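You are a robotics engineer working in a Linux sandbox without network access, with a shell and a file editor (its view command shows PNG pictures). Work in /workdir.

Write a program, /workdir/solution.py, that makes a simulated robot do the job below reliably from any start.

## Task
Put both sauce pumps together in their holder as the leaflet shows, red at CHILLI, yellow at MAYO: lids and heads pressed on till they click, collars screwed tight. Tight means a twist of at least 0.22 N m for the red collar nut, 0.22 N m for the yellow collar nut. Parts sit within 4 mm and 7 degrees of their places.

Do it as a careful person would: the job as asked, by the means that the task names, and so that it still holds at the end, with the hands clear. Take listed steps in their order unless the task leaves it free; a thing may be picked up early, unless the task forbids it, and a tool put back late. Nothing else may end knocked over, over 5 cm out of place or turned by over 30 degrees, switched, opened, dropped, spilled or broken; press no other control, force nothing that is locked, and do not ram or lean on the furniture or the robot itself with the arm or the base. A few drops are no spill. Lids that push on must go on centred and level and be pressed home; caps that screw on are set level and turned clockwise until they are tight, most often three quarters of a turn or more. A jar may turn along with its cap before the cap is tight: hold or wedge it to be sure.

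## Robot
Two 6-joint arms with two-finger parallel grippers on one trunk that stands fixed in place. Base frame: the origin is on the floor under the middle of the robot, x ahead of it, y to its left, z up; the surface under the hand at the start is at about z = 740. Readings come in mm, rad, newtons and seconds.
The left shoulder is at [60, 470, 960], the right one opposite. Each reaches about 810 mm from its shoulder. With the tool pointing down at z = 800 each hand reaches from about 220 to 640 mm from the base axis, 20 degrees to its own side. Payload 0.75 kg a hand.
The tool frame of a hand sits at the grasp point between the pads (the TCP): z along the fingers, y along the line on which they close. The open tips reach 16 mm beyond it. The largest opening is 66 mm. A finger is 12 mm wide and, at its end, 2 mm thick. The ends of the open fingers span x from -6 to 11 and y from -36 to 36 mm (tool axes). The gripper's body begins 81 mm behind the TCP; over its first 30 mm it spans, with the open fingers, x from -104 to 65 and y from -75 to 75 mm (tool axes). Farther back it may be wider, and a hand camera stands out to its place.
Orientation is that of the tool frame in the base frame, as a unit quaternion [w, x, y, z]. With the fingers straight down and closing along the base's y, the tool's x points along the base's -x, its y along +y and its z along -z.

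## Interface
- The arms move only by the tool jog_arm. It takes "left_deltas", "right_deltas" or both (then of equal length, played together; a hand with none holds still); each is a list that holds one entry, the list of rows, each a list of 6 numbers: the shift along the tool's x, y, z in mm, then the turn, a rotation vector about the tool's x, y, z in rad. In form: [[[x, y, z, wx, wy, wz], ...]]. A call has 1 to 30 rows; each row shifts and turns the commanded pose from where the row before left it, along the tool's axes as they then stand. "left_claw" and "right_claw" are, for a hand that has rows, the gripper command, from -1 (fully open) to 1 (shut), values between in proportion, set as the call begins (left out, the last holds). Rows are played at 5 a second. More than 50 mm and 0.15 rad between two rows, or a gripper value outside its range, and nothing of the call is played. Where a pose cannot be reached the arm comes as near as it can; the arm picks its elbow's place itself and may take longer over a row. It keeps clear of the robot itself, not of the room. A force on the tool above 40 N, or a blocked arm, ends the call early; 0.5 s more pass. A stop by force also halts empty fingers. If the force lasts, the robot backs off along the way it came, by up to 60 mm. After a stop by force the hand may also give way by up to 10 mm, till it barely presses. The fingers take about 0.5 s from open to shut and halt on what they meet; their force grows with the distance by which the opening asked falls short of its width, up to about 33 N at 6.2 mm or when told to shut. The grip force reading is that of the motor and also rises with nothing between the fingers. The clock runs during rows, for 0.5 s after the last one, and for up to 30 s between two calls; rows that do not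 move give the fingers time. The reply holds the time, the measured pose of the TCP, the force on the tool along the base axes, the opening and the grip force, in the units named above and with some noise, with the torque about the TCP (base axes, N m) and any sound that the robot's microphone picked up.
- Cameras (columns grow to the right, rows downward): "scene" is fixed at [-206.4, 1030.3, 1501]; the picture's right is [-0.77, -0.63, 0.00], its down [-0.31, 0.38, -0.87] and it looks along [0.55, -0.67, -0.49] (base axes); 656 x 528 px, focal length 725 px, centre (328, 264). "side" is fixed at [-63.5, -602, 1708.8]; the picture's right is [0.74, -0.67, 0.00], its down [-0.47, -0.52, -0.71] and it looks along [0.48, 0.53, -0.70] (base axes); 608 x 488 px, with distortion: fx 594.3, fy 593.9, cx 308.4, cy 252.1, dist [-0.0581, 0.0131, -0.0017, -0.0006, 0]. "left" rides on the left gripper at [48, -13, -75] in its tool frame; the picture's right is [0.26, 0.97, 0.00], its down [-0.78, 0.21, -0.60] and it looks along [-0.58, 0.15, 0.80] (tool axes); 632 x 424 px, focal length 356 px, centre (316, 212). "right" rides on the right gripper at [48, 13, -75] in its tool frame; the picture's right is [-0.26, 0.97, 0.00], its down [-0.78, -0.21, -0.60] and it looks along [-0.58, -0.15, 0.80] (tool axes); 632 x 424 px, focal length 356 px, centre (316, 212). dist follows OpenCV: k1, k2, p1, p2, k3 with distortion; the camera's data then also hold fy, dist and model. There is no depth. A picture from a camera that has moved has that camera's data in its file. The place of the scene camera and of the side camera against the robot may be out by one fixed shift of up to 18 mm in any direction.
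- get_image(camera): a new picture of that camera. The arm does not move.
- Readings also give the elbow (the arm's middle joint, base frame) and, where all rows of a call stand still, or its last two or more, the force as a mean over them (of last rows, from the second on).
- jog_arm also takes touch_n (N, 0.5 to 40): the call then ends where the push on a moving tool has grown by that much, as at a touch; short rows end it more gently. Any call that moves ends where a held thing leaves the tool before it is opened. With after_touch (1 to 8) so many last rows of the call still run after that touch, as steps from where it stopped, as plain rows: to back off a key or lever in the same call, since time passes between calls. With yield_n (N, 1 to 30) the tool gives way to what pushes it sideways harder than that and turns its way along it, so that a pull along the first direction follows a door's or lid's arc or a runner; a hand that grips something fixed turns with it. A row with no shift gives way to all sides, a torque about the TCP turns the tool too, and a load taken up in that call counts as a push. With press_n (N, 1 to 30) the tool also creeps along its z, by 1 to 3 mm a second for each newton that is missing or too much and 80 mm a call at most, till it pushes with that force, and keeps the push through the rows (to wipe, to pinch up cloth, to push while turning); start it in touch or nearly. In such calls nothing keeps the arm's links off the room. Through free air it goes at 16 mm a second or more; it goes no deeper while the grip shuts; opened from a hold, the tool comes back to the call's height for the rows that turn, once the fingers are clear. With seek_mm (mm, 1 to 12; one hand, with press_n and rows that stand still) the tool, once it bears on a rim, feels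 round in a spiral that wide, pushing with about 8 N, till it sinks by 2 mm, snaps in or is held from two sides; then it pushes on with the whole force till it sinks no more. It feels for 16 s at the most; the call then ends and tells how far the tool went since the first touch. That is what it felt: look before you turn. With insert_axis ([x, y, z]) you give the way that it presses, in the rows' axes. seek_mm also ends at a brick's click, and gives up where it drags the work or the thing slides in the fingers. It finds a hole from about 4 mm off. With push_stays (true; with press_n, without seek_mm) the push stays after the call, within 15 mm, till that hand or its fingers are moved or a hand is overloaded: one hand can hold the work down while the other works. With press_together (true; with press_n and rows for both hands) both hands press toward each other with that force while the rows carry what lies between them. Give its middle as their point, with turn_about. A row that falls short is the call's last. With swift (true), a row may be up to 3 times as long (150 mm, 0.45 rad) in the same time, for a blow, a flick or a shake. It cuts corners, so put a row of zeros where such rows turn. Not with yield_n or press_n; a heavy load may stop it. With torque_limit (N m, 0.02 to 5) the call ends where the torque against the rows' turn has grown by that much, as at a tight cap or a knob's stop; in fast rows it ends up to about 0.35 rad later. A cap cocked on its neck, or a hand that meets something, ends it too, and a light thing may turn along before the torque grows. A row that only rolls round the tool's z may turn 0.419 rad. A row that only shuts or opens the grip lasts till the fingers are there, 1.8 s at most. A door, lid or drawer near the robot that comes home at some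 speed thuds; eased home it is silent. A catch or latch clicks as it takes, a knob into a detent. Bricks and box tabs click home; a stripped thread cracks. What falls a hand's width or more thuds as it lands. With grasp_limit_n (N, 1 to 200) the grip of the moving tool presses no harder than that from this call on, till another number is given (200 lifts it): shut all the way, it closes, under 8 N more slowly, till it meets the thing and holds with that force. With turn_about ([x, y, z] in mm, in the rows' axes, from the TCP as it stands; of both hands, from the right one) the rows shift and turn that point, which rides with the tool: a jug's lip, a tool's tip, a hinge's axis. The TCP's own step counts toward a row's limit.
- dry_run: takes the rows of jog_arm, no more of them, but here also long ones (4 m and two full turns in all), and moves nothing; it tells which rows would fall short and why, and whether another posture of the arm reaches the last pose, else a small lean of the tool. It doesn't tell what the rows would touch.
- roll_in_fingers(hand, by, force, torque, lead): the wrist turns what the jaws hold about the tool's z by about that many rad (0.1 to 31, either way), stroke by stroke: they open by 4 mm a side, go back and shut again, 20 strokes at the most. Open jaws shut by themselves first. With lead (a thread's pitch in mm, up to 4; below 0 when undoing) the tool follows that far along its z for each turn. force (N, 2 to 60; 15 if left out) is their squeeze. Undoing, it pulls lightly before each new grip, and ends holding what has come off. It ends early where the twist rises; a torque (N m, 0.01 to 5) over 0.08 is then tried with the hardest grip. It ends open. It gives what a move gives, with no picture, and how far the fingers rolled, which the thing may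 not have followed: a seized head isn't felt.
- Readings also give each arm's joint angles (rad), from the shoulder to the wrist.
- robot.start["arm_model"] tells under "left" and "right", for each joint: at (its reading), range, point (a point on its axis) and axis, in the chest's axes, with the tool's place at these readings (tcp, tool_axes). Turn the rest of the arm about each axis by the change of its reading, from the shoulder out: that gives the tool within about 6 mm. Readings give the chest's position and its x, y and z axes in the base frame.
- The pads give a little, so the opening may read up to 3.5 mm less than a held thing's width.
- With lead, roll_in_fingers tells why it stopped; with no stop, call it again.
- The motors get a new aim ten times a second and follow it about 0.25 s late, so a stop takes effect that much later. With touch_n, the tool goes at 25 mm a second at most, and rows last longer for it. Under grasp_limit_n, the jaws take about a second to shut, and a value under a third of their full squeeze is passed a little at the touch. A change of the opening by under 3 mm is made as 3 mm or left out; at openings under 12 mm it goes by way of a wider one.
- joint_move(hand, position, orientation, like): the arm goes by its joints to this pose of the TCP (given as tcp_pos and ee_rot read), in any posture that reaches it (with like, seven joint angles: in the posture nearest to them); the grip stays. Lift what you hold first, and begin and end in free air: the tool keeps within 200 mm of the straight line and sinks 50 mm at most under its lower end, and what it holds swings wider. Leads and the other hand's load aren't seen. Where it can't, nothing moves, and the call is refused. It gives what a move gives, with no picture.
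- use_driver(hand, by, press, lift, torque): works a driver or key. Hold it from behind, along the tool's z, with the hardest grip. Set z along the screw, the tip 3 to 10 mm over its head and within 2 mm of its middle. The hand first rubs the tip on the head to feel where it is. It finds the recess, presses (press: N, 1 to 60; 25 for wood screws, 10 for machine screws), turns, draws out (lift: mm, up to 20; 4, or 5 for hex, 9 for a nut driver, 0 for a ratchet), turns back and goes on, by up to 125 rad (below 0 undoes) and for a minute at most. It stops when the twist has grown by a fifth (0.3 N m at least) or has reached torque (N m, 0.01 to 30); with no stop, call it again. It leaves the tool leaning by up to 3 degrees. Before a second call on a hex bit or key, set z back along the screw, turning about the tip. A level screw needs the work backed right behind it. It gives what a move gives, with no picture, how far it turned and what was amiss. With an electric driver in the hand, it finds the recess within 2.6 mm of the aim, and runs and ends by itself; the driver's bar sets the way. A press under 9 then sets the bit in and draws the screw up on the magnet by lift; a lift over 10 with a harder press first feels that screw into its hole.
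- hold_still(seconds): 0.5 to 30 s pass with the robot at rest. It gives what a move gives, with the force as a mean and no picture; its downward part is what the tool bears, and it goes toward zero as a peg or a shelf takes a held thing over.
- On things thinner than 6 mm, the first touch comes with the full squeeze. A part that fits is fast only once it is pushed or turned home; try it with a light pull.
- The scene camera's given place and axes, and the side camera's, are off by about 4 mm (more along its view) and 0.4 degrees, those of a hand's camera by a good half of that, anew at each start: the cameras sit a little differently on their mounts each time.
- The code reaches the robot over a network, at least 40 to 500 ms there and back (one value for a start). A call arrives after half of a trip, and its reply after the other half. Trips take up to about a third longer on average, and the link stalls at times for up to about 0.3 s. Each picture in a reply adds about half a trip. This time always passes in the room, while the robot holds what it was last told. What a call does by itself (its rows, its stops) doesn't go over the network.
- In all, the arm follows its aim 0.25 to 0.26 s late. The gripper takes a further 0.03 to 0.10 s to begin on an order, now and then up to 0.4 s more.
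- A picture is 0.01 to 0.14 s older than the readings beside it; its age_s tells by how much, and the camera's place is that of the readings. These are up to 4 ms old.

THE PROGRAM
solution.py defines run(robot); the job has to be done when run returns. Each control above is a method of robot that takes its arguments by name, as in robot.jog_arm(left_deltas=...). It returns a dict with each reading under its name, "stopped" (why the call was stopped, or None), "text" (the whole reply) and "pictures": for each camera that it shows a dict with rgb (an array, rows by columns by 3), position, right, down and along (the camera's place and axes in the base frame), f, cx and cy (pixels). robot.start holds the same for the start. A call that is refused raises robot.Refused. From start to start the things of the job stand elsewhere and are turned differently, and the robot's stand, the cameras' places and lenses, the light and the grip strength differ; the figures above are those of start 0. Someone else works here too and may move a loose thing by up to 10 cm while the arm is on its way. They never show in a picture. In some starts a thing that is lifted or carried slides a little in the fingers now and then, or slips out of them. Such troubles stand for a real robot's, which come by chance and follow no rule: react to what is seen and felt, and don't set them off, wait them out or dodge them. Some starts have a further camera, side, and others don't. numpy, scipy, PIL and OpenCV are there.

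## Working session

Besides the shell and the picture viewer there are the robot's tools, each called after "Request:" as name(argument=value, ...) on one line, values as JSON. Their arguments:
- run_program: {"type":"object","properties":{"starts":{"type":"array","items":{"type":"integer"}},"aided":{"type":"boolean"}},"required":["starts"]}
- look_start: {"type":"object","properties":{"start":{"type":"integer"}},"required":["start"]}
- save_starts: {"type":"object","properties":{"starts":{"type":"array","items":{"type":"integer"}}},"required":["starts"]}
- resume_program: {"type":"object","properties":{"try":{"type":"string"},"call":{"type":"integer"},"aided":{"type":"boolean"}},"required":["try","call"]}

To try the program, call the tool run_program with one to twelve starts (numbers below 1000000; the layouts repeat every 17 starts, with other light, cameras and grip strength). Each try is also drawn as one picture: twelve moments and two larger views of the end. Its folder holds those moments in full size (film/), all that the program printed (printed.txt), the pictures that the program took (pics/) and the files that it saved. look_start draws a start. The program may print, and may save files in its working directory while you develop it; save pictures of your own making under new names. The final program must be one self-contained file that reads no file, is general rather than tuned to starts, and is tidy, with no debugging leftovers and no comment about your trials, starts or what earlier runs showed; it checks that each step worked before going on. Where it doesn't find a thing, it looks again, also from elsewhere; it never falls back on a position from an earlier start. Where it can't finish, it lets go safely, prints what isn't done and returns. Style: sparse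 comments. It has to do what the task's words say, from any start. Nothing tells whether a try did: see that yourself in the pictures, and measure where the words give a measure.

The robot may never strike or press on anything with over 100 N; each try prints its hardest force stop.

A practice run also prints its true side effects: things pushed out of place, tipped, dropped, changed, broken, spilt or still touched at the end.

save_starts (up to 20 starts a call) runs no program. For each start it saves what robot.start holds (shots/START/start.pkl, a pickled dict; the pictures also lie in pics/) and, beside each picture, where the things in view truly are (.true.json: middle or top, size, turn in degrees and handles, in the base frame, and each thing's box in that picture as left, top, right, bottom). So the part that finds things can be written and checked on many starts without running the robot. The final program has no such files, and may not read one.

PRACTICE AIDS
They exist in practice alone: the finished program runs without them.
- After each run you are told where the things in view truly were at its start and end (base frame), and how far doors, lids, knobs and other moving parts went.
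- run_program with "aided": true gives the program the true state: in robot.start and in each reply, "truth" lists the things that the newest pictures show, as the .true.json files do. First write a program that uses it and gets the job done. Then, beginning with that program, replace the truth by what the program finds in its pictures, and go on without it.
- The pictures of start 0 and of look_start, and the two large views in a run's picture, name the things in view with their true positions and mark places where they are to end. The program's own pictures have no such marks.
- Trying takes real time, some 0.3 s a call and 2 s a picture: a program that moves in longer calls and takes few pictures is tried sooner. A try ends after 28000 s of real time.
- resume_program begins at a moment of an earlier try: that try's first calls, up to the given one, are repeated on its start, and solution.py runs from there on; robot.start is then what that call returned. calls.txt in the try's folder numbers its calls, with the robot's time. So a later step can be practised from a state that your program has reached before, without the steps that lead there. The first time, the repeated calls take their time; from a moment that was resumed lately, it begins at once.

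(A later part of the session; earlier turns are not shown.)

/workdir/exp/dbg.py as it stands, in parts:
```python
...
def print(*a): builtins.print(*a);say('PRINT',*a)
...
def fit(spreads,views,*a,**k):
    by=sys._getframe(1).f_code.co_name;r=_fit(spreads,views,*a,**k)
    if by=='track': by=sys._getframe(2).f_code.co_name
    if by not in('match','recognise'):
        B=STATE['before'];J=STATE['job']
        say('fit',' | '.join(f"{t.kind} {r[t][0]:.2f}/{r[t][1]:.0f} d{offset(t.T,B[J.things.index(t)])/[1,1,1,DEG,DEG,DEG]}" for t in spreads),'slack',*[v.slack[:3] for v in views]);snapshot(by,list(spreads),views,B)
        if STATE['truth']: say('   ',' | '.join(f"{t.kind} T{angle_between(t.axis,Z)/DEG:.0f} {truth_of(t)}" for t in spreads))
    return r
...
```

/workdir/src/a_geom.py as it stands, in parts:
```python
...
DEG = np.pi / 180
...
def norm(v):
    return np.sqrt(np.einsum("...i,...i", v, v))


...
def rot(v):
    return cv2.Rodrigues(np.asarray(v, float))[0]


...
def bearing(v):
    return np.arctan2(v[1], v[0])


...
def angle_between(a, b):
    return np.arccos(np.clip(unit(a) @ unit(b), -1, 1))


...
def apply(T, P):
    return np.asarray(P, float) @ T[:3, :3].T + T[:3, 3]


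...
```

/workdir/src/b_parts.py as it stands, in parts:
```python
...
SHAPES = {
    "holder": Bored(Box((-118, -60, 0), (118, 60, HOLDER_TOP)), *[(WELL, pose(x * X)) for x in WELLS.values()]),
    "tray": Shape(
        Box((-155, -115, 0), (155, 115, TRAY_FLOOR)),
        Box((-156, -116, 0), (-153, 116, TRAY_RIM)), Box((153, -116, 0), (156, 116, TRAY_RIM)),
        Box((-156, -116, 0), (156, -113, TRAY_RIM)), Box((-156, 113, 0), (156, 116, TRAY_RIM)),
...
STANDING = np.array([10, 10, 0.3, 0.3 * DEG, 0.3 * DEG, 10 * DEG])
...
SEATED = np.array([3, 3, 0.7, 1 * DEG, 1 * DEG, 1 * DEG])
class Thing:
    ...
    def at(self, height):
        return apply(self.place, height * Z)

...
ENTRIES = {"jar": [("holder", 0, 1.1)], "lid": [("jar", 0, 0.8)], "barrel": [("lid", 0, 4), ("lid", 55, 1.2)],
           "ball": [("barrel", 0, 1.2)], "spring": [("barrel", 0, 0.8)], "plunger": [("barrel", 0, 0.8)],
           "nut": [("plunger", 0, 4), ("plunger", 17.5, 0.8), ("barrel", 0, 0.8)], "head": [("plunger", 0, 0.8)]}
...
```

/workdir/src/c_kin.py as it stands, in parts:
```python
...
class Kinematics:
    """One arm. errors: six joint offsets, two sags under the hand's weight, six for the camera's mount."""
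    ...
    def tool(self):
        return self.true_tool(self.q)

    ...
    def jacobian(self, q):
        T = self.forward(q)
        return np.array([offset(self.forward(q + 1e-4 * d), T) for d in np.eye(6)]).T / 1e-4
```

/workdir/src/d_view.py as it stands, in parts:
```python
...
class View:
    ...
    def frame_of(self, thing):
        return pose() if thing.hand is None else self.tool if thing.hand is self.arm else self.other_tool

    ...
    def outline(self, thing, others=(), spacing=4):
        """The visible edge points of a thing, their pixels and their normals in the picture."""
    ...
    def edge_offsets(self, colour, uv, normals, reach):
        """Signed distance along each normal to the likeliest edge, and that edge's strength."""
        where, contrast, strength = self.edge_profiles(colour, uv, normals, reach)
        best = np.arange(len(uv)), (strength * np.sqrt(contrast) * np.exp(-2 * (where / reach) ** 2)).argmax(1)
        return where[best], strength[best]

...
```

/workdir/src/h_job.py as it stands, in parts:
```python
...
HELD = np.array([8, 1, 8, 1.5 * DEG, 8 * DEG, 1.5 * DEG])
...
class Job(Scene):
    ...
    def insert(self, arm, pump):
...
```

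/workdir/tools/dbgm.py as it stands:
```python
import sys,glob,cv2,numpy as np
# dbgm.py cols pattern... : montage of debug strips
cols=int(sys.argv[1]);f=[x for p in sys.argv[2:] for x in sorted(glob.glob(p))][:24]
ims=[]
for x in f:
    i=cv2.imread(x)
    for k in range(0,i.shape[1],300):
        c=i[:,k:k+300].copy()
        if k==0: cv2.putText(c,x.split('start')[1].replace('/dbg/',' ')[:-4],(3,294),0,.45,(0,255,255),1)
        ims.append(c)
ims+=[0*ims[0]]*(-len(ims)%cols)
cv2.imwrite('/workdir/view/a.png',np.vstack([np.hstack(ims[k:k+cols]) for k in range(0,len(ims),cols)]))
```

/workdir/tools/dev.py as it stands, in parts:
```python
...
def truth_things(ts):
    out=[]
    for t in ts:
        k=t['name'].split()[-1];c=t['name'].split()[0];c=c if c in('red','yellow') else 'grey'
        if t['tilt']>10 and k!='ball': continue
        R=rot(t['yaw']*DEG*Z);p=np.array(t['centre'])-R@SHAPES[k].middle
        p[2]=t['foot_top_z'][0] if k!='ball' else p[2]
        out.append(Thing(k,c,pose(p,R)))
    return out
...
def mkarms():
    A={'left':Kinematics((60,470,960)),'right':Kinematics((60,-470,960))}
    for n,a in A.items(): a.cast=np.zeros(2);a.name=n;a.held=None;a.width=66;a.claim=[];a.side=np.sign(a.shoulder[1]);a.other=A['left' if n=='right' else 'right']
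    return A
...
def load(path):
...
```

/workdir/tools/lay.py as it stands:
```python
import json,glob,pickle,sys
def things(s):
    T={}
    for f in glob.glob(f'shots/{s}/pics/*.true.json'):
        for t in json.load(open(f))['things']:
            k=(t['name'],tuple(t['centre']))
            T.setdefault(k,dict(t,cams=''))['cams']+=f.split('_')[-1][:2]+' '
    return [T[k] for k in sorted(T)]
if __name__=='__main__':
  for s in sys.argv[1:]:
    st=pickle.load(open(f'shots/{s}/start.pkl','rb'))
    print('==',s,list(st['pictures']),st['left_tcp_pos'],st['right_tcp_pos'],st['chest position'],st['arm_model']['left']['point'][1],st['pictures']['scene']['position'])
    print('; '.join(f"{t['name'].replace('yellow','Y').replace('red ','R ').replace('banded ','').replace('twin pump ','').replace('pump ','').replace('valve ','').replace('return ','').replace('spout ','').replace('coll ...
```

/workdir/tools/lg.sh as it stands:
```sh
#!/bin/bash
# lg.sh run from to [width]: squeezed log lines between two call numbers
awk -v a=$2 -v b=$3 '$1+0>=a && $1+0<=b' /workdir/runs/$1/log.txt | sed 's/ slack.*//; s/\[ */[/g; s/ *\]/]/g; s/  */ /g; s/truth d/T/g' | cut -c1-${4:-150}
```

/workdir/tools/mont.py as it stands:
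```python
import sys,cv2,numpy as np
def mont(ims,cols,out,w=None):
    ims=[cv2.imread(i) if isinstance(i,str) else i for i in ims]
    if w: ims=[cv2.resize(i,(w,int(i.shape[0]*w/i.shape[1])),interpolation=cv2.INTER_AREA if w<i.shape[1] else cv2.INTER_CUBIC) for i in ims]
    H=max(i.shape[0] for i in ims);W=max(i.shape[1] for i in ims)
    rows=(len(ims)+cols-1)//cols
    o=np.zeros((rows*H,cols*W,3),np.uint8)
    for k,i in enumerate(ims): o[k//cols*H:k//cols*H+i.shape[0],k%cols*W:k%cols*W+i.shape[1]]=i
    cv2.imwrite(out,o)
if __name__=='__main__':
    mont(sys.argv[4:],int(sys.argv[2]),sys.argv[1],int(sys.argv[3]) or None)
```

Request:
run_program(starts=[11,12,0,5,3,9], aided=true)

```text
start 11: the program ran to its end; ended at 3665 s after 2852 calls; force stops 0; side effects: sp plunger yellow is still touched; sp collar yellow is still touched; picture: runs/035_start11/film.png
truly, at the start (base frame, mm): twin pump holder middle [456.0, 29.0, 767.0], turned -115.0 degrees; red banded jar middle [661.0, 371.0, 803.0], turned -90.0 degrees; pump barrel middle [566.0, 385.0, 812.0], turned -90.0 degrees; valve ball middle [382.0, 221.0, 747.0], turned 105.0 degrees; return spring middle [519.0, 219.0, 772.0], turned 135.0 degrees; red plunger middle [579.0, -406.0, 786.0], turned -90.0 degrees; yellow banded jar middle [661.0, -319.0, 803.0], turned -90.0 degrees; pump barrel middle [566.0, -305.0, 812.0], turned -90.0 degrees; valve ball middle [389.0, -397.0, 747.0], turned 16.0 degrees; return spring middle [535.0, -469.0, 772.0], turned -89.0 degrees; yellow plunger middle [527.0, 327.0, 786.0], turned 42.0 degrees; red jar lid middle [670.0, -425.0, 762.0], turned -88.0 degrees; red collar nut middle [466.0, 383.0, 759.0], turned -90.0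 degrees; red spout head middle [340.0, 282.0, 753.0], turned -94.0 degrees; yellow jar lid middle [661.0, 259.0, 762.0], turned -90.0 degrees; yellow collar nut middle [497.0, -314.0, 759.0], turned 163.0 degrees
truly, at the end (base frame, mm): twin pump holder middle [456.0, 29.0, 767.0], turned -116.0 degrees; red banded jar middle [481.0, 80.0, 803.0], turned 85.0 degrees; pump barrel middle [481.0, 80.0, 823.0], turned -22.0 degrees; return spring middle [480.0, 80.0, 848.0], turned 138.0 degrees; red plunger middle [480.0, 80.0, 910.0], turned 40.0 degrees; yellow banded jar middle [440.0, -38.0, 827.0], turned 73.0 degrees; pump barrel middle [448.0, -47.0, 843.0], turned 47.0 degrees; valve ball middle [453.0, -51.0, 848.0], turned -99.0 degrees; return spring middle [459.0, -59.0, 862.0], turned 48.0 degrees; yellow plunger middle [483.0, -88.0, 912.0], turned -123.0 degrees; red jar lid middle [481.0, 80.0, 865.0], turned 8.0 degrees; red collar nut middle [481.0, 80.0, 881.0], turned 11.0 degrees; red spout head middle [340.0, 282.0, 753.0], turned -94.0 degrees; yellow jar lid middle [465.0, -66.0, 877.0], turned 64.0 degrees; yellow collar nut middle [471.0, -73.0, 889.0], turned -101.0 degrees; yellow spout head middle [443.0, -408.0, 761.0], turned -162.0 degrees
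the red lid does not go past the jar; trying again
the red nut does not go home; trying again
the right arm does not get to its goal; trying again
the holder is no longer where it was; trying again
CRASH SystemError('too many troubles')

start 12: the program ran to its end; ended at 1247 s after 804 calls; force stops 0; side effects: none; picture: runs/035_start12/film.png
truly, at the start (base frame, mm): twin pump holder middle [508.0, 21.0, 767.0], turned -85.0 degrees; red banded jar middle [661.0, 421.0, 803.0], turned -90.0 degrees; pump barrel middle [566.0, 435.0, 812.0], turned -90.0 degrees; valve ball middle [430.0, 422.0, 755.0], turned 97.0 degrees; return spring middle [587.0, 382.0, 772.0], turned 75.0 degrees; red plunger middle [540.0, -314.0, 786.0], turned -19.0 degrees; yellow banded jar middle [661.0, -269.0, 803.0], turned -90.0 degrees; pump barrel middle [566.0, -255.0, 812.0], turned -90.0 degrees; valve ball middle [487.0, -260.0, 755.0], turned 44.0 degrees; return spring middle [566.0, -395.0, 772.0], turned -90.0 degrees; yellow plunger middle [522.0, 382.0, 786.0], turned -55.0 degrees; red jar lid middle [661.0, -381.0, 762.0], turned -90.0 degrees; red collar nut middle [466.0, 433.0, 759.0], turned -90.0 degrees; red spout head middle [475.0, 294.0, 761.0], turned 164.0 degrees; yellow jar lid middle [661.0, 309.0, 762.0], turned -90.0 degrees; yellow collar nut middle [343.0, -285.0, 751.0], turned 124.0 degrees
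truly, at the end (base frame, mm): twin pump holder middle [509.0, 21.0, 767.0], turned -85.0 degrees; red banded jar middle [505.0, 77.0, 803.0], turned -119.0 degrees; pump barrel middle [507.0, 77.0, 823.0], turned -89.0 degrees; return spring middle [507.0, 77.0, 848.0], turned 25.0 degrees; red plunger middle [507.0, 77.0, 910.0], turned -31.0 degrees; yellow banded jar middle [515.0, -38.0, 803.0], turned -65.0 degrees; pump barrel middle [514.0, -37.0, 823.0], turned -111.0 degrees; valve ball middle [514.0, -37.0, 829.0], turned 174.0 degrees; return spring middle [514.0, -37.0, 848.0], turned -21.0 degrees; yellow plunger middle [522.0, 382.0, 786.0], turned -55.0 degrees; red jar lid middle [505.0, 77.0, 865.0], turned -88.0 degrees; red collar nut middle [466.0, 433.0, 759.0], turned -90.0 degrees; red spout head middle [475.0, 294.0, 761.0], turned 164.0 degrees; yellow jar lid middle [515.0, -38.0, 865.0], turned -88.0 degrees; yellow collar nut middle [343.0, -285.0, 751.0], turned 124.0 degrees; yellow spout head middle [466.0, -389.0, 761.0], turned 0.0 degrees
the ball is no longer where it was; trying again
the left hand has no room there; trying again
the left hand has no room there; trying again
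the red plunger does not sit in its place; trying again
CRASH SystemError('too many troubles')

start 0: the program ran to its end; ended at 1294 s after 885 calls; force stops 0; side effects: none; picture: runs/035_start0/film.png
truly, at the start (base frame, mm): twin pump holder middle [480.0, 108.0, 767.0], turned 151.0 degrees; red banded jar middle [717.0, 480.0, 803.0], turned 92.0 degrees; pump barrel middle [616.0, 485.0, 812.0], turned -90.0 degrees; valve ball middle [440.0, 281.0, 747.0], turned 23.0 degrees; return spring middle [609.0, 365.0, 772.0], turned 12.0 degrees; red plunger middle [624.0, -144.0, 778.0], turned 7.0 degrees; yellow banded jar middle [711.0, -219.0, 803.0], turned -90.0 degrees; pump barrel middle [625.0, -251.0, 769.0], turned -33.0 degrees; valve ball middle [488.0, -230.0, 755.0], turned 167.0 degrees; return spring middle [584.0, -372.0, 772.0], turned 57.0 degrees; yellow plunger middle [616.0, 415.0, 786.0], turned -90.0 degrees; red jar lid middle [711.0, -331.0, 762.0], turned -90.0 degrees; red collar nut middle [516.0, 483.0, 759.0], turned -90.0 degrees; red spout head middle [340.0, 312.0, 753.0], turned -114.0 degrees; yellow jar lid middle [711.0, 359.0, 762.0], turned -90.0 degrees; yellow collar nut middle [336.0, -182.0, 751.0], turned -171.0 degrees
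truly, at the end (base frame, mm): twin pump holder middle [480.0, 108.0, 767.0], turned 151.0 degrees; red banded jar middle [530.0, 79.0, 803.0], turned 83.0 degrees; pump barrel middle [431.0, 135.0, 823.0], turned -95.0 degrees; valve ball middle [431.0, 135.0, 829.0], turned -85.0 degrees; return spring middle [431.0, 135.0, 848.0], turned -26.0 degrees; red plunger middle [532.0, 77.0, 910.0], turned -29.0 degrees; yellow banded jar middle [430.0, 135.0, 803.0], turned -66.0 degrees; pump barrel middle [531.0, 78.0, 823.0], turned -137.0 degrees; valve ball middle [531.0, 78.0, 829.0], turned -107.0 degrees; return spring middle [531.0, 78.0, 848.0], turned 34.0 degrees; yellow plunger middle [616.0, 415.0, 786.0], turned -90.0 degrees; red jar lid middle [530.0, 79.0, 865.0], turned -77.0 degrees; red collar nut middle [516.0, 483.0, 759.0], turned -90.0 degrees; red spout head middle [340.0, 312.0, 753.0], turned -114.0 degrees; yellow jar lid middle [430.0, 135.0, 865.0], turned -94.0 degrees; yellow collar nut middle [336.0, -182.0, 751.0], turned -171.0 degrees
the barrel is no longer where it was; trying again
the left hand has no room there; trying again
the left hand has no room there; trying again
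the red plunger does not sit in its place; trying again
CRASH SystemError('too many troubles')

start 5: the program ran to its end; ended at 1153 s after 734 calls; force stops 0; side effects: none; picture: runs/035_start5/film.png
truly, at the start (base frame, mm): twin pump holder middle [495.0, -77.0, 767.0], turned -83.0 degrees; red banded jar middle [661.0, 321.0, 803.0], turned -90.0 degrees; pump barrel middle [559.0, 362.0, 763.0], turned 86.0 degrees; valve ball middle [434.0, 110.0, 747.0], turned -81.0 degrees; return spring middle [545.0, 216.0, 772.0], turned -138.0 degrees; red plunger middle [566.0, -425.0, 786.0], turned -90.0 degrees; yellow banded jar middle [661.0, -369.0, 803.0], turned -90.0 degrees; pump barrel middle [535.0, -335.0, 767.0], turned 148.0 degrees; valve ball middle [396.0, -404.0, 747.0], turned -71.0 degrees; return spring middle [566.0, -495.0, 772.0], turned -90.0 degrees; yellow plunger middle [515.0, 280.0, 786.0], turned 89.0 degrees; red jar lid middle [661.0, -481.0, 762.0], turned -90.0 degrees; red collar nut middle [466.0, 333.0, 759.0], turned -90.0 degrees; red spout head middle [349.0, 328.0, 753.0], turned -96.0 degrees; yellow jar lid middle [661.0, 209.0, 762.0], turned -90.0 degrees; yellow collar nut middle [498.0, -495.0, 759.0], turned 100.0 degrees
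truly, at the end (base frame, mm): twin pump holder middle [495.0, -77.0, 767.0], turned -83.0 degrees; red banded jar middle [490.0, -20.0, 803.0], turned -117.0 degrees; pump barrel middle [490.0, -20.0, 823.0], turned 124.0 degrees; valve ball middle [434.0, 110.0, 747.0], turned -81.0 degrees; return spring middle [545.0, 216.0, 772.0], turned -138.0 degrees; red plunger middle [566.0, -425.0, 786.0], turned -90.0 degrees; yellow banded jar middle [502.0, -136.0, 803.0], turned -80.0 degrees; pump barrel middle [540.0, -343.0, 764.0], turned 146.0 degrees; valve ball middle [396.0, -404.0, 747.0], turned -71.0 degrees; return spring middle [566.0, -495.0, 772.0], turned -90.0 degrees; yellow plunger middle [515.0, 280.0, 786.0], turned 89.0 degrees; red jar lid middle [490.0, -20.0, 865.0], turned -16.0 degrees; red collar nut middle [466.0, 333.0, 759.0], turned -90.0 degrees; red spout head middle [349.0, 328.0, 753.0], turned -96.0 degrees; yellow jar lid middle [502.0, -136.0, 865.0], turned 140.0 degrees; yellow collar nut middle [498.0, -495.0, 759.0], turned 100.0 degrees
the yellow jar slipped out of the fingers; trying again
the yellow jar is nowhere to be seen; trying again
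the yellow lid is no longer where it was; trying again
the barrel is no longer where it was; trying again
CRASH SystemError('too many troubles')

start 3: the program ran to its end; ended at 1605 s after 1128 calls; force stops 0; side effects: sp spring yellow is still touched; picture: runs/035_start3/film.png
truly, at the start (base frame, mm): twin pump holder middle [489.0, -72.0, 767.0], turned 18.0 degrees; red banded jar middle [711.0, 421.0, 803.0], turned -90.0 degrees; pump barrel middle [593.0, 461.0, 772.0], turned -168.0 degrees; valve ball middle [533.0, 213.0, 747.0], turned -150.0 degrees; return spring middle [637.0, 281.0, 772.0], turned -173.0 degrees; red plunger middle [616.0, -325.0, 786.0], turned -90.0 degrees; yellow banded jar middle [711.0, -269.0, 803.0], turned -90.0 degrees; pump barrel middle [616.0, -255.0, 812.0], turned -90.0 degrees; valve ball middle [464.0, -316.0, 764.0], turned 62.0 degrees; return spring middle [605.0, -473.0, 750.0], turned 177.0 degrees; yellow plunger middle [579.0, 327.0, 786.0], turned 168.0 degrees; red jar lid middle [711.0, -381.0, 762.0], turned -90.0 degrees; red collar nut middle [516.0, 433.0, 759.0], turned -90.0 degrees; red spout head middle [433.0, 228.0, 753.0], turned 57.0 degrees; yellow jar lid middle [711.0, 309.0, 762.0], turned -90.0 degrees; yellow collar nut middle [550.0, -284.0, 759.0], turned -12.0 degrees
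truly, at the end (base frame, mm): twin pump holder middle [489.0, -72.0, 767.0], turned 18.0 degrees; red banded jar middle [434.0, -88.0, 803.0], turned -144.0 degrees; pump barrel middle [544.0, -55.0, 823.0], turned 132.0 degrees; valve ball middle [544.0, -55.0, 829.0], turned 49.0 degrees; return spring middle [637.0, 281.0, 772.0], turned -173.0 degrees; red plunger middle [616.0, -325.0, 786.0], turned -90.0 degrees; yellow banded jar middle [544.0, -55.0, 803.0], turned -86.0 degrees; pump barrel middle [434.0, -88.0, 823.0], turned -92.0 degrees; return spring middle [289.0, 26.0, 784.0], turned 179.0 degrees; yellow plunger middle [579.0, 327.0, 786.0], turned 168.0 degrees; red jar lid middle [434.0, -88.0, 865.0], turned -58.0 degrees; red collar nut middle [516.0, 433.0, 759.0], turned -90.0 degrees; red spout head middle [433.0, 228.0, 753.0], turned 57.0 degrees; yellow jar lid middle [544.0, -55.0, 865.0], turned -86.0 degrees; yellow collar nut middle [550.0, -284.0, 759.0], turned -12.0 degrees; yellow spout head middle [308.0, -372.0, 753.0], turned -91.0 degrees
the red lid does not go past the jar; trying again
the red lid does not go past the jar; trying again
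the right hand has no room there; trying again
the right hand has no room there; trying again
CRASH SystemError('too many troubles')

start 9: the program ran to its end; ended at 1768 s after 1302 calls; force stops 1, the hardest at 40 N; side effects: none; picture: runs/035_start9/film.png
truly, at the start (base frame, mm): twin pump holder middle [543.0, -69.0, 767.0], turned -91.0 degrees; red banded jar middle [692.0, 395.0, 803.0], turned -87.0 degrees; pump barrel middle [597.0, 404.0, 812.0], turned -87.0 degrees; valve ball middle [465.0, 138.0, 747.0], turned -159.0 degrees; return spring middle [608.0, 239.0, 772.0], turned 89.0 degrees; red plunger middle [567.0, -447.0, 786.0], turned -29.0 degrees; yellow banded jar middle [711.0, -319.0, 803.0], turned -90.0 degrees; pump barrel middle [595.0, -279.0, 764.0], turned -27.0 degrees; valve ball middle [542.0, -342.0, 755.0], turned 16.0 degrees; return spring middle [619.0, -474.0, 772.0], turned -62.0 degrees; yellow plunger middle [564.0, 335.0, 786.0], turned -15.0 degrees; red jar lid middle [711.0, -431.0, 762.0], turned -90.0 degrees; red collar nut middle [481.0, 409.0, 759.0], turned 179.0 degrees; red spout head middle [454.0, 287.0, 761.0], turned -105.0 degrees; yellow jar lid middle [697.0, 283.0, 762.0], turned -87.0 degrees; yellow collar nut middle [299.0, -344.0, 751.0], turned 5.0 degrees
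truly, at the end (base frame, mm): twin pump holder middle [543.0, -69.0, 767.0], turned -91.0 degrees; red banded jar middle [576.0, -42.0, 835.0], turned -94.0 degrees; pump barrel middle [563.0, -28.0, 828.0], turned -112.0 degrees; valve ball middle [535.0, 2.0, 814.0], turned -99.0 degrees; return spring middle [547.0, -10.0, 820.0], turned -151.0 degrees; red plunger middle [507.0, 35.0, 805.0], turned -171.0 degrees; yellow banded jar middle [541.0, -129.0, 803.0], turned -86.0 degrees; pump barrel middle [541.0, -129.0, 823.0], turned 66.0 degrees; valve ball middle [541.0, -129.0, 829.0], turned -4.0 degrees; return spring middle [542.0, -130.0, 848.0], turned -33.0 degrees; yellow plunger middle [541.0, -130.0, 910.0], turned 16.0 degrees; red jar lid middle [535.0, 2.0, 817.0], turned -128.0 degrees; red collar nut middle [525.0, 13.0, 813.0], turned 69.0 degrees; red spout head middle [454.0, 287.0, 761.0], turned -105.0 degrees; yellow jar lid middle [541.0, -129.0, 865.0], turned 156.0 degrees; yellow collar nut middle [299.0, -344.0, 751.0], turned 5.0 degrees
the yellow lid slipped out of the fingers; trying again
the holder is no longer where it was; trying again
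the holder is no longer where it was; trying again
the holder is no longer where it was; trying again
CRASH SystemError('too many troubles')
```

```bash
cd /workdir && cat > tools/pecks.py <<'E'
import sys,glob,re
for f in sorted(x for p in sys.argv[1:] for x in glob.glob(f'runs/{p}*/log.txt')):
    o=[]
    for l in open(f):
        w=l.split()
        if len(w)<2: continue
        if w[1]=='install': o.append(f' {w[0]}:'+(w[2][0]+w[3][:3] if w[2] in('red','yellow') else w[2][:4]))
        if w[1]=='feed': o.append(0)
        if w[1]=='dip': o[-1]+=1
        if w[1]=='PRINT': o.append(f'!{w[0]}')
        if w[1]=='END': o.append(' '+' '.join(w))
    print(f.split('/')[1][9:],''.join(x if isinstance(x,str) else f'/{x}' for x in o))
E
python3 tools/pecks.py 035; tools/lg.sh 035_start3 200 330 170 | grep -v -E "^[0-9]+ (match|confirm)" | head -42
```

```text
0  85:rjar/1 139:yjar/1 196:rlid/1 260:ylid/1 323:barr!329/3/1 445:barr/1/1 508:ball/3 569:ball/1 625:spri!683!683/3 753:spri/2 803:rplu/1!885 885 END t=1294 cpu=87 mem=276
11  86:rjar/1 140:yjar/1 195:rlid/20!410/1 450:ylid/4 542:barr/1/1 601:barr/1/1 659:ball/1 713:ball/1 767:spri/2 826:spri/1 890:rplu/1 982:yplu/2 1046:rnut/1/1/1!2153 2641:ynut/1/1/1!2840!2852 2852 END t=3664 cpu=181 mem=274
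12  86:rjar/1 143:yjar/1 194:rlid/1 250:ylid/1 308:barr/1/1 360:barr/1/1 411:ball!434/1 487:ball/1 534:spri!559!559/4 663:spri/1 707:rplu/1!804 804 END t=1247 cpu=86 mem=275
3  85:rjar/9 203:yjar/1 254:rlid/20!467/20!665/1 745:ylid/4 837:barr/1/1 894:barr/1/1 994:ball/1 1047:ball/2 1108:spri!1128!1128 1128 END t=1604 cpu=98 mem=286
5  85:rjar/1 127:yjar/1!163!331/1 408:rlid/1 471:ylid!514/3 606:barr/2/1 727:barr!734 734 END t=1153 cpu=83 mem=279
9  85:rjar/2 136:yjar/1 187:rlid/3 263:ylid!280/8 446:barr/1/1 505:barr/1/1 569:ball/2 626:ball/1 684:spri/4 746:spri/1 805:rplu/1 850:yplu/2 953:rnut/1/1/1!1234!1269!1302 1302 END t=1768 cpu=111 mem=280
 203 match red jar 0.83 d[-0.7 -2.1 -0.4 -0.8 0.5 -3.5] T[-0.8 -0.3 0.5] y-145 t0
 203 confirm red jar (0) True
 203 fit jar 0.88/354 d[-0.9 -2.3 -0.4 -0.7 0.4 -3.4] | holder 0.82/302 d[-0.9 -2.1 0. 0. -0. 0.3]
 203 jar T1 T[-0.5 -0. 0.6] y-145 t0 | holder T0 T[0.2 0.3 0.4] y18 t0
 203 match red jar 0.84 d[0.3 0.3 0.1 0. 0.1 -0.1] T[-0.8 -0.3 0.5] y-145 t0
 203 confirm red jar (0) True
 203 check_seat left red jar (6) True [1.7 -1. -0.5 -0.8 -0.1 -53.3]
 203 install yellow jar [t=290]
 203 take right yellow jar 
 210 match yellow jar 0.57 d[-3.5 -1.9 -0. -0.1 0.1 -7.5] T[1.8 -0.8 -0.4] y-90 t0
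 210 confirm yellow jar (0) True
 211 settle (0) [0.4 0.8 -1.3 -0. 0.2 0.]
 215 settle (3) [-0.7 0.2 -0.9 -0. -0.1 -0.3]
 215 reach_round right (5) lean 32 miss [-0.7 0.2 -0.9]
 216 shut right (1) 3.8
 217 insert right 
 231 match yellow jar 0.66 d[-2.7 3.4 -0.9 -4.6 0. -0.7] T[-0.8 -0.5 -0.4] y-87 t2
 231 fit jar 0.70/353 d[-2.4 3.1 -1.1 -4.4 0.1 -0.8] | holder 0.80/258 d[0.7 0.4 0. 0. -0. -0.1]
 231 jar T3 T[-0.5 -0.4 -0.4] y-87 t2 | holder T0 T[-0.5 -0. 0.4] y18 t0
 231 inspect right (11) lean 31
 231 feed right holder 0 1.1 
 232 settle (0) [0.3 0.9 0.9 0.4 -0.2 0.2]
 235 dip 789.9065844820921 (3) -1.8 F[-3.9 -3.9 -0.6] T[-0.3 0.2 -0.1] y-88 t0
 236 descend (1) [0.2 2.3 2.5] F[-0.8 -0.4 0.3] T[0.1 0.1 0.6] y-87 t0
 239 descend (3) [0.5 0.1 0.] F[-2. -0.3 4.8] T[0.7 0.2 1.] y-88 t1
 243 match yellow jar 0.72 d[-0.5 1.8 -0.4 -1.6 -1. -2.] T[1.4 -1.2 0.7] y-88 t1
 243 fit jar 0.76/224 d[-0.6 1.9 -0.3 -1.7 -1. -1.9] | holder 0.84/146 d[-1.2 0.8 0. -0. -0. 0.1]
 243 jar T1 T[1.3 -1.2 0.7] y-88 t1 | holder T0 T[0.7 -0.8 0.4] y18 t0
 243 inspect right (4) lean 32
 245 fasten right yellow jar 
 254 match yellow jar 0.86 d[-0.2 0.2 -0.6 -0.5 1.1 -2.2] T[0.5 -0.9 0.4] y-88 t0
 254 confirm yellow jar (0) True
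 254 fit jar 0.76/357 d[1.5 -1.4 -0.5 -0.9 0.9 -2.2] | holder 0.84/92 d[1.3 -1. 0. 0. 0. -0.3]
 254 jar T0 T[-1.1 0.4 0.3] y-88 t0 | holder T0 T[-0.6 0.2 0.4] y18 t0
 254 match yellow jar 0.74 d[-0.1 0.4 0.4 0. 0. 0.2] T[-1.1 0.1 -0.1] y-88 t0
 254 confirm yellow jar (0) True
 254 check_seat right yellow jar (9) True [0.9 1.1 0.1 -0.4 -0. -11.8]
 254 install red lid [t=362]
 254 take right red lid 
 261 match red lid 0.51 d[-0.9 -0.3 -0. 0. -0. -0.] T[0.7 -0.8 -0.3] y-90 t0
 261 confirm red lid (0) True
 263 settle (1) [0.1 1.1 1.4 -0. 0.1 0.1]
```

```bash
cd /workdir && sed -i 's/\\.\[0-9\]{5,}//; s#s/truth d/T/g#s/truth d/T/g; s/\\.[0-9]\\{5,\\}//g#' tools/lg.sh; sed -i "s#| cut -c1#| sed 's/^ //' | cut -c1#" tools/lg.sh; tools/lg.sh 035_start3 264 345 200 | grep -v -E "^[0-9]+ (match|confirm)" | head -32; echo; tools/lg.sh 035_start11 215 290 200 | grep -v -E "^[0-9]+ (match|confirm)" | head -22
```

```text
265 settle (1) [-0.7 0.4 -0.4 -0. 0.2 -0.2]
265 reach_round right (4) lean 25 miss [-0.7 0.5 -0.3]
266 shut right (1) 37.6
267 insert right 
285 fit lid 0.65/466 d[0.4 -0.4 -1.6 -0.1 0.7 -0.3] | holder 0.77/146 d[-1. 0.3 -0. 0. -0. 0.4] | jar 0.86/514 d[-1.3 -0.1 0.1 0.8 -0.1 -0.]
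285 lid T1 T[1.7 -2.1 0.5] y-93 t0 | holder T0 T[0.4 -0.1 0.4] y18 t0 | jar T0 T[-0.2 0.2 0.4] y-145 t0
285 inspect right (15) lean 24
285 feed right jar 0 0.8 
291 settle (5) [-0.3 -1.5 -1.1 -0.4 0.8 -0.2]
293 dip 853 (2) 3.7 F[-2.1 -1.1 6.1] T[1.4 -1.5 0.7] y-92 t2
297 settle (2) [0.4 0.1 1.4 0.1 -0.7 -0.3]
299 dip 853 (2) 3.7 F[-1.4 -0.7 6.2] T[1.7 -1.6 0.7] y-92 t0
301 settle (0) [0.6 0.4 -0.2 0.2 0.2 0.2]
303 dip 853 (2) 3.6 F[-2.1 -1.2 6.7] T[1.2 -2.2 0.7] y-93 t1
318 fit lid 0.59/494 d[-0.2 0. 0.1 -0.2 0.1 0.1] | holder 0.86/192 d[0.2 -0.2 0. 0. -0. 0.1] | jar 0.84/525 d[0.1 0.3 -0.2 0.5 0. -0.]
318 lid T2 T[1.3 -1.7 0.1] y-93 t3 | holder T0 T[0.1 0.2 0.4] y18 t0 | jar T1 T[-0.3 0.3 0.6] y-144 t0
318 inspect right (14) lean 27
321 settle (2) [-0.6 -0.4 1.7 -0.4 0. -0.4]
323 dip 853 (2) 4.2 F[-1.9 -0.1 4.8] T[1.6 -1.7 0.4] y-93 t1
330 settle (5) [-1. -0.6 1.7 -0.3 0.1 -0.4]
332 dip 853 (2) 4.2 F[-1.3 -1.3 2.7] T[0.7 -1.7 0.4] y-93 t1
337 settle (3) [0.2 0.2 1.3 0.1 -0. -0.]
339 dip 853 (2) 4.0 F[-2.8 -2.1 6.6] T[1.4 -2. 0.6] y-93 t1
342 settle (1) [-0.3 -0.7 0.1 0. -0.2 -0.1]
344 dip 853 (2) 4.1 F[-3.4 -3.6 1.9] T[1.6 -1.7 0.5] y-93 t0

223 fit lid 0.66/526 d[0.2 0.3 0.3 0.2 -0.6 -0.1] | holder 0.66/156 d[0.5 -0.1 -0. -0. 0. -0.3] | jar 0.81/505 d[0.8 -0.2 -1.6 -0.5 -0.1 0.]
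223 lid T0 T[6.1 1.2 -0.4] y-58 t0 | holder T0 T[5.4 1.5 0.] y-115 t0 | jar T0 T[5.8 0.9 -0.] y-88 t0
223 inspect right (12) lean 41
223 feed right jar 0 0.8 
227 settle (3) [-0.2 0.3 0.2 -0.1 0.1 -0.]
229 dip 854 (2) 3.6 F[-4.2 -4. 1.5] T[5.2 2. 0.4] y-59 t0
236 settle (5) [-1. -1.4 -2.5 -0.5 0.1 -0.4]
239 dip 854 (3) 3.9 F[-2.9 -2.2 2.2] T[5.7 1.5 0.1] y-59 t1
243 settle (2) [-0.5 0.3 0.1 0.5 0.1 0.3]
246 dip 854 (3) 3.5 F[-0.2 -1. 2.1] T[5.9 1.1 0.5] y-59 t1
264 fit lid 0.60/471 d[-0.3 -0.1 0.3 0.1 0.2 0.2] | holder 0.70/212 d[-0.1 -0.2 0. 0. 0. 0.2] | jar 0.78/532 d[1.3 -0.3 -0.5 0. 0.1 -0.]
264 lid T3 T[5.8 1.7 -0.3] y-58 t3 | holder T0 T[5.5 1.7 0.] y-115 t0 | jar T0 T[4.4 1.2 0.5] y-87 t0
264 inspect right (17) lean 43
266 settle (1) [-0.1 0.2 0.4 -0.1 -0. 0.]
268 dip 853 (2) 4.1 F[-4.6 -4.8 2.3] T[6.1 1.8 0.4] y-59 t0
272 settle (2) [0.2 0.7 1.3 -0.1 -0.3 -0.3]
274 dip 853 (2) 4.4 F[-0.5 -0.5 0.2] T[6. 1.9 1.] y-58 t1
278 settle (2) [-0.2 -0.8 0. -0.2 0.3 0.1]
280 dip 853 (2) 4.0 F[-4.2 -4.5 2.7] T[5.5 1.8 0.5] y-59 t0
286 settle (4) [-0.2 -0.4 -0.1 -0.5 -0.1 -0.2]
288 dip 853 (2) 4.2 F[-4.6 -5.6 2.2] T[5.5 1.8 0.3] y-58 t0
```

```bash
cd /workdir && cat > tools/dips.py <<'E'
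import sys; sys.path.insert(0,'tools')
from dev import *
import re
run,kind=sys.argv[1:3]
for d in sorted(glob.glob(f'runs/{run}*/')):
  C={c['n']:c for c in pickle.load(open(d+'calls.pkl','rb'))};F=sorted(glob.glob(d+f'dbg/*inspect_*.pkl'));o=[];last=None
  for l in open(d+'log.txt'):
    w=l.split()
    if len(w)>1 and w[1]=='dip':
        n=int(w[0]);f=[x for x in F if int(x.split('/')[-1][:4])<=n][-1]
        if not f.endswith(kind+'.pkl'): continue
        D=pickle.load(open(f,'rb'));A=mkarms();a=A[C[n]['h']];a.errors=D['errors'][a.name=='right'];a.q=C[n]['q']
        ts=[D['things'][i] for i in D['ts']];g,lead,_=ENTRIES[kind][-1];G=[t for t in ts if t[0]==g][0]
        T=a.tool@ts[0][2];m=apply(T,lead*Z)-apply(G[2],SHAPES[g].high[2]*Z);R=rot(-a.q[0]*Z);m=R@m;t=R@T[:3,2]/DEG
        if f!=last: o.append(f'\n  [{n} {a.name[0]}]');last=f
        left=float(w[4]);o.append(f"({m[0]:.1f},{m[1]:.1f}|{t[0]:.0f},{t[1]:.0f}){'OK' if left<3 else ''}")
  print(d,*o)
E
python3 tools/dips.py 035 lid; python3 tools/dbgm.py 1 runs/035_start3/dbg/0285*.jpg runs/035_start11/dbg/0223*.jpg
```

```text
runs/035_start0/ 
  [236 r] (0.1,0.4|-0,0)OK 
  [295 l] (-0.3,-1.0|-0,0)OK
runs/035_start11/ 
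  [229 r] (0.6,-0.3|-0,-0) (2.8,-0.4|-1,-0) (2.2,-0.8|-0,0) 
  [268 r] (1.5,-0.4|-0,-0) (0.1,1.0|-0,-1) (1.9,-0.8|-0,-0) (2.6,-0.1|-0,-0) (1.9,-0.7|-1,0) 
  [311 r] (3.2,-0.1|-1,0) (1.7,1.5|-1,-0) (2.3,-2.8|-1,0) (3.3,0.6|-1,-0) (-0.2,1.9|-0,-0) 
  [355 r] (2.6,-0.7|-0,-1) (2.8,1.7|-1,0) (0.6,-1.3|-1,-0) (4.3,0.5|-0,-0) (-1.1,1.9|-0,-0) 
  [404 r] (0.8,-2.7|-0,-0) (3.5,0.8|-1,0) 
  [429 r] (-2.5,0.3|0,-0)OK 
  [488 l] (1.5,-2.6|-1,0) (0.6,0.1|1,-0) (1.5,0.4|-0,-0) 
  [522 l] (-0.4,0.5|1,-0)OK
runs/035_start12/ 
  [227 r] (-0.8,-1.0|-0,0)OK 
  [285 l] (-1.4,-0.2|0,-0)OK
runs/035_start3/ 
  [293 r] (1.5,-0.9|-1,1) (-0.2,-0.1|0,-0) (-0.6,1.3|0,0) 
  [323 r] (1.8,-1.3|-1,0) (2.6,-0.6|-1,0) (0.6,-1.2|-0,0) (2.5,0.7|0,-0) (-1.5,-1.3|-0,0) 
  [368 r] (2.9,-1.9|-0,1) (-1.8,1.4|-0,0) (-0.2,-2.2|0,0) (3.8,1.1|-0,0) (-0.1,-1.6|-0,0) 
  [408 r] (3.3,-1.5|-1,0) (1.9,3.1|-0,0) (-0.5,-2.3|-0,-0) (3.5,-0.4|-0,0) (-1.8,0.2|-0,1) 
  [459 r] (-0.5,-1.7|-0,-0) (2.2,3.5|0,0) 
  [489 r] (0.4,0.3|-0,0) (1.0,-0.8|0,-0) (0.1,0.0|-0,-0) 
  [520 r] (0.9,-0.6|-1,0) (0.5,-1.9|-0,0) (0.1,-1.8|-0,0) (2.2,0.0|-0,-0) (-0.2,-0.3|-1,0) 
  [566 r] (3.3,-1.1|-0,0) (0.5,0.0|-0,1) (-0.6,-2.2|-0,0) (2.5,0.2|-0,0) (-1.2,-0.3|-0,1) 
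  [614 r] (1.9,-3.7|-1,0) (-0.0,1.1|0,1) (-1.5,-0.8|0,-0) (2.5,-0.8|0,-0) (-0.1,1.1|-1,1) 
  [660 r] (1.0,-3.2|0,0) (3.2,1.3|0,0) 
  [723 r] (0.7,0.6|-0,-0)OK 
  [785 l] (1.0,0.4|-1,-0) (2.2,0.3|-0,-0) (0.8,0.3|-0,-0) 
  [815 l] (-0.1,-0.1|1,0)OK
runs/035_start5/ 
  [447 r] (0.1,-0.6|-0,1)OK 
  [580 r] (2.4,-0.3|-0,1) (2.0,1.4|-0,-0) (-1.5,0.0|0,0)OK
runs/035_start9/ 
  [226 r] (0.1,1.2|0,-0) (1.2,0.1|-0,0) (0.0,-0.3|-0,0)OK 
  [378 r] (0.4,-1.6|-0,1) (0.2,-0.9|-0,1) (1.6,-0.9|-0,-0) 
  [403 r] (1.8,-0.0|0,-0) (2.4,0.8|-0,-1) (1.5,-0.2|0,-0) (2.0,0.6|-0,-0) (-1.0,-0.5|0,0)OK
```

```bash
cd /workdir && cat > /tmp/d.py <<'E'
import sys; sys.path.insert(0,'tools')
from dev import *
for d,a0,b0 in (('035_start11',224,410),('035_start3',286,665),('035_start9',370,435)):
  C=pickle.load(open(f'runs/{d}/calls.pkl','rb'));R1=[];R2=[];W=[];L=[]
  for p,c in zip(C,C[1:]):
    if a0<c['n']<b0 and 'dip' in c['by']:
        (R2 if 'dip' in p['by'] else R1).append((c['q']-p['q'])/DEG)
        if 'dip' not in p['by']: W.append(p['way']);L.append((p['aim']-p['q'])/DEG);q=p['q']
  print(d,q/DEG,'\n first',np.mean(R1,0),np.std(R1,0),'\n later',np.mean(R2,0),np.std(R2,0),'\n way',np.mean(W,0),'lead',np.mean(L,0),np.std(L,0))
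  K=Kinematics((0,0,0));J=K.jacobian(q);print((rot(-q[0]*Z)@J[:3])*DEG)
E
python3 /tmp/d.py
```

```text
035_start11 [ 47.76  50.06  52.    26.99  40.09 137.62] 
 first [-0.01  0.6  -0.12  0.17 -0.21 -0.07] [0.05 0.2  0.24 0.3  0.35 0.27] 
 later [ 0.    0.07 -0.06  0.03 -0.08 -0.  ] [0.02 0.1  0.22 0.08 0.23 0.11] 
 way [ 0.   0.8 -0.5 -0.2  0.6  0.2] lead [-0.16 -0.58 -1.77 -0.07  0.5   0.39] [0.32 0.49 0.47 0.28 0.32 0.37]
[[ -1.02  -1.04  -3.61   0.21  -2.69   0.  ]
 [ 11.99   0.     0.     2.     1.21   0.  ]
 [  0.   -11.99  -7.31   1.    -1.86   0.  ]]
035_start3 [ 54.02  27.98  85.89 -29.61  49.28  62.4 ] 
 first [ 0.02  0.72  0.01 -0.22 -0.13  0.11] [0.05 0.15 0.15 0.26 0.23 0.28] 
 later [ 0.02  0.06 -0.08 -0.09  0.06 -0.04] [0.04 0.08 0.15 0.15 0.17 0.14] 
 way [-0.1   0.7   0.15  0.    0.    0.4 ] lead [ 0.08 -0.78 -0.84 -0.14  0.22 -0.02] [0.21 0.56 0.38 0.2  0.23 0.32]
[[ 1.31 -1.   -5.14 -0.53 -3.22  0.  ]
 [ 9.31 -0.    0.    2.3  -1.12  0.  ]
 [ 0.   -9.31 -5.94 -1.19 -0.74  0.  ]]
035_start9 [ 38.6   43.18  56.37 -10.61  66.41  18.39] 
 first [-0.01  0.66 -0.08 -0.06 -0.02  0.08] [0.06 0.28 0.46 0.28 0.39 0.17] 
 later [-0.01  0.03 -0.05  0.01 -0.06  0.02] [0.01 0.05 0.13 0.07 0.2  0.04] 
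 way [-0.25  0.75 -0.5  -0.25  0.    0.  ] lead [-0.04 -1.4  -0.45 -0.06  0.16  0.06] [0.24 0.75 0.65 0.21 0.39 0.26]
[[  0.59  -1.09  -4.2   -0.1   -3.38   0.  ]
 [ 10.36  -0.    -0.     3.14  -0.26   0.  ]
 [  0.   -10.36  -6.02  -0.58  -0.82   0.  ]]
```

View /workdir/view/a.png

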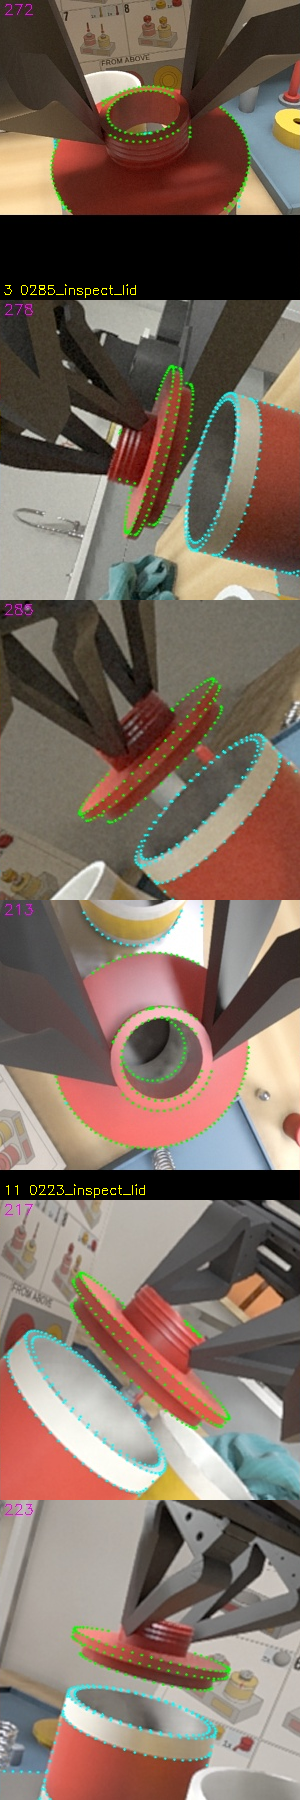

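```bash
cd /workdir && cat > /tmp/d.py <<'E'
import sys; sys.path.insert(0,'tools')
from dev import *
for f in sorted(glob.glob('runs/035_start3/dbg/0[2-7]*inspect_lid.pkl'))[::3]+glob.glob('runs/035_start11/dbg/0223*inspect_lid.pkl'):
    V,K,ts,D=load(f);lid=ts[0];jar=ts[-1]
    r=fit({lid:HELD,ts[1]:STANDING/3,jar:SEATED},V,K,slack=(1.2,.2*DEG))
    print(f[-22:],[(x['centre'],x['foot_top_z'],x['size']) for x in D['truth'] if x['name'] in('red jar lid','red banded jar')])
    for v in V:
        d=v.eye-jar.at(110);o=''
        for t in (lid,jar):
            P,uv,n=v.outline(t,K);m,s=v.edge_offsets(t.colour,uv,n,5);o+=f' {t.kind} {np.mean(np.sqrt(s)*(abs(m)<1.3)):.2f}/{len(P)}'
        print('  ',f'{bearing(d)/DEG:.0f} {90-angle_between(d,Z)/DEG:.0f} {norm(d):.0f}',v.slack/[1,1,1,DEG,DEG,DEG],o,apply(v.frame_of(lid)@lid.T,14*Z))
E
python3 /tmp/d.py
```

```text
g/0285_inspect_lid.pkl [([435.0, -91.0, 803.0], [748.0, 858.0], [84.0, 84.0, 110.0]), ([435.0, -91.0, 896.0], [882.0, 910.0], [88.0, 88.0, 28.0])]
   175 54 134 [0. 0. 0. 0. 0. 0.]  lid 0.82/125 jar 0.49/4 [434.22 -88.44 893.54]
   60 14 228 [-1.35  0.35 -0.55 -0.    0.14 -0.14]  lid 0.49/189 jar 0.78/256 [433.42 -89.07 894.57]
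   134 13 285 [-0.55 -0.3  -0.16 -0.06 -0.02 -0.09]  lid 0.67/151 jar 0.80/258 [433.14 -88.95 895.45]
g/0405_inspect_lid.pkl [([435.0, -90.0, 803.0], [748.0, 858.0], [84.0, 84.0, 110.0]), ([437.0, -94.0, 888.0], [873.0, 903.0], [88.0, 88.0, 28.0])]
   179 50 125 [ 0.   -0.01 -0.   -0.   -0.   -0.  ]  lid 0.86/121 jar 0.47/2 [435.37 -91.58 884.51]
   60 11 225 [-0.83  0.58 -0.6   0.04  0.15 -0.17]  lid 0.56/185 jar 0.81/269 [435.29 -92.61 886.62]
   150 11 281 [-0.65  0.04  0.13  0.02 -0.05  0.04]  lid 0.65/160 jar 0.84/265 [435.64 -92.64 887.83]
g/0516_inspect_lid.pkl [([435.0, -90.0, 803.0], [748.0, 858.0], [84.0, 84.0, 110.0]), ([439.0, -91.0, 892.0], [876.0, 909.0], [88.0, 88.0, 28.0])]
   178 49 127 [ 0. -0. -0. -0.  0. -0.]  lid 0.81/119 jar 0.73/4 [436.12 -89.94 887.36]
   60 11 225 [-0.26  0.11 -0.59  0.06  0.13 -0.02]  lid 0.52/183 jar 0.82/269 [437.2  -89.45 890.5 ]
   121 10 226 [ 0.47 -0.21 -0.34 -0.14 -0.    0.06]  lid 0.49/190 jar 0.81/250 [437.78 -88.96 891.92]
g/0656_inspect_lid.pkl [([435.0, -90.0, 803.0], [748.0, 858.0], [84.0, 84.0, 110.0]), ([439.0, -89.0, 893.0], [877.0, 910.0], [88.0, 88.0, 28.0])]
   178 49 125 [0. 0. 0. 0. 0. 0.]  lid 0.80/121 jar 0.24/4 [435.94 -88.38 886.8 ]
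   74 10 226 [-0.93  0.94 -0.51 -0.08  0.19 -0.11]  lid 0.61/190 jar 0.87/269 [437.47 -87.61 890.68]
   149 10 280 [-0.45 -0.05 -0.32  0.07 -0.14 -0.05]  lid 0.67/159 jar 0.83/265 [437.94 -86.81 892.76]
g/0778_inspect_lid.pkl [([435.0, -88.0, 803.0], [748.0, 858.0], [84.0, 84.0, 110.0]), ([435.0, -88.0, 865.0], [851.0, 879.0], [88.0, 88.0, 28.0])]
   145 43 121 [ 0.01  0.01  0.    0.   -0.    0.  ]  lid 0.84/139 jar 0.63/8 [546.4  -52.89 893.97]
   -105 13 233 [-1.    0.87  0.91  0.01  0.12  0.15]  lid 0.67/200 jar 0.77/268 [546.3  -53.45 894.17]
   -180 12 287 [-0.06  0.08  0.03  0.08 -0.06 -0.  ]  lid 0.63/152 jar 0.78/166 [545.89 -54.56 893.42]
g/0223_inspect_lid.pkl [([482.0, 82.0, 803.0], [748.0, 858.0], [84.0, 84.0, 110.0]), ([480.0, 85.0, 894.0], [880.0, 908.0], [88.0, 88.0, 28.0])]
   -77 82 142 [-0.01  0.    0.    0.    0.   -0.  ]  lid 0.61/174 jar nan/0 [474.15  83.46 895.8 ]
   106 14 223 [-0.31 -0.91 -0.41  0.01  0.04 -0.04]  lid 0.70/199 jar 0.78/265 [474.27  83.74 895.21]
   -150 13 281 [-0.43 -0.44 -0.36 -0.06 -0.08  0.03]  lid 0.67/153 jar 0.73/239 [473.97  84.04 894.37]
numpy/_core/fromnumeric.py:3860: RuntimeWarning: Mean of empty slice.
  return _methods._mean(a, axis=axis, dtype=dtype,
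numpy/_core/_methods.py:144: RuntimeWarning: invalid value encountered in scalar divide
  ret = ret.dtype.type(ret / rcount)
```

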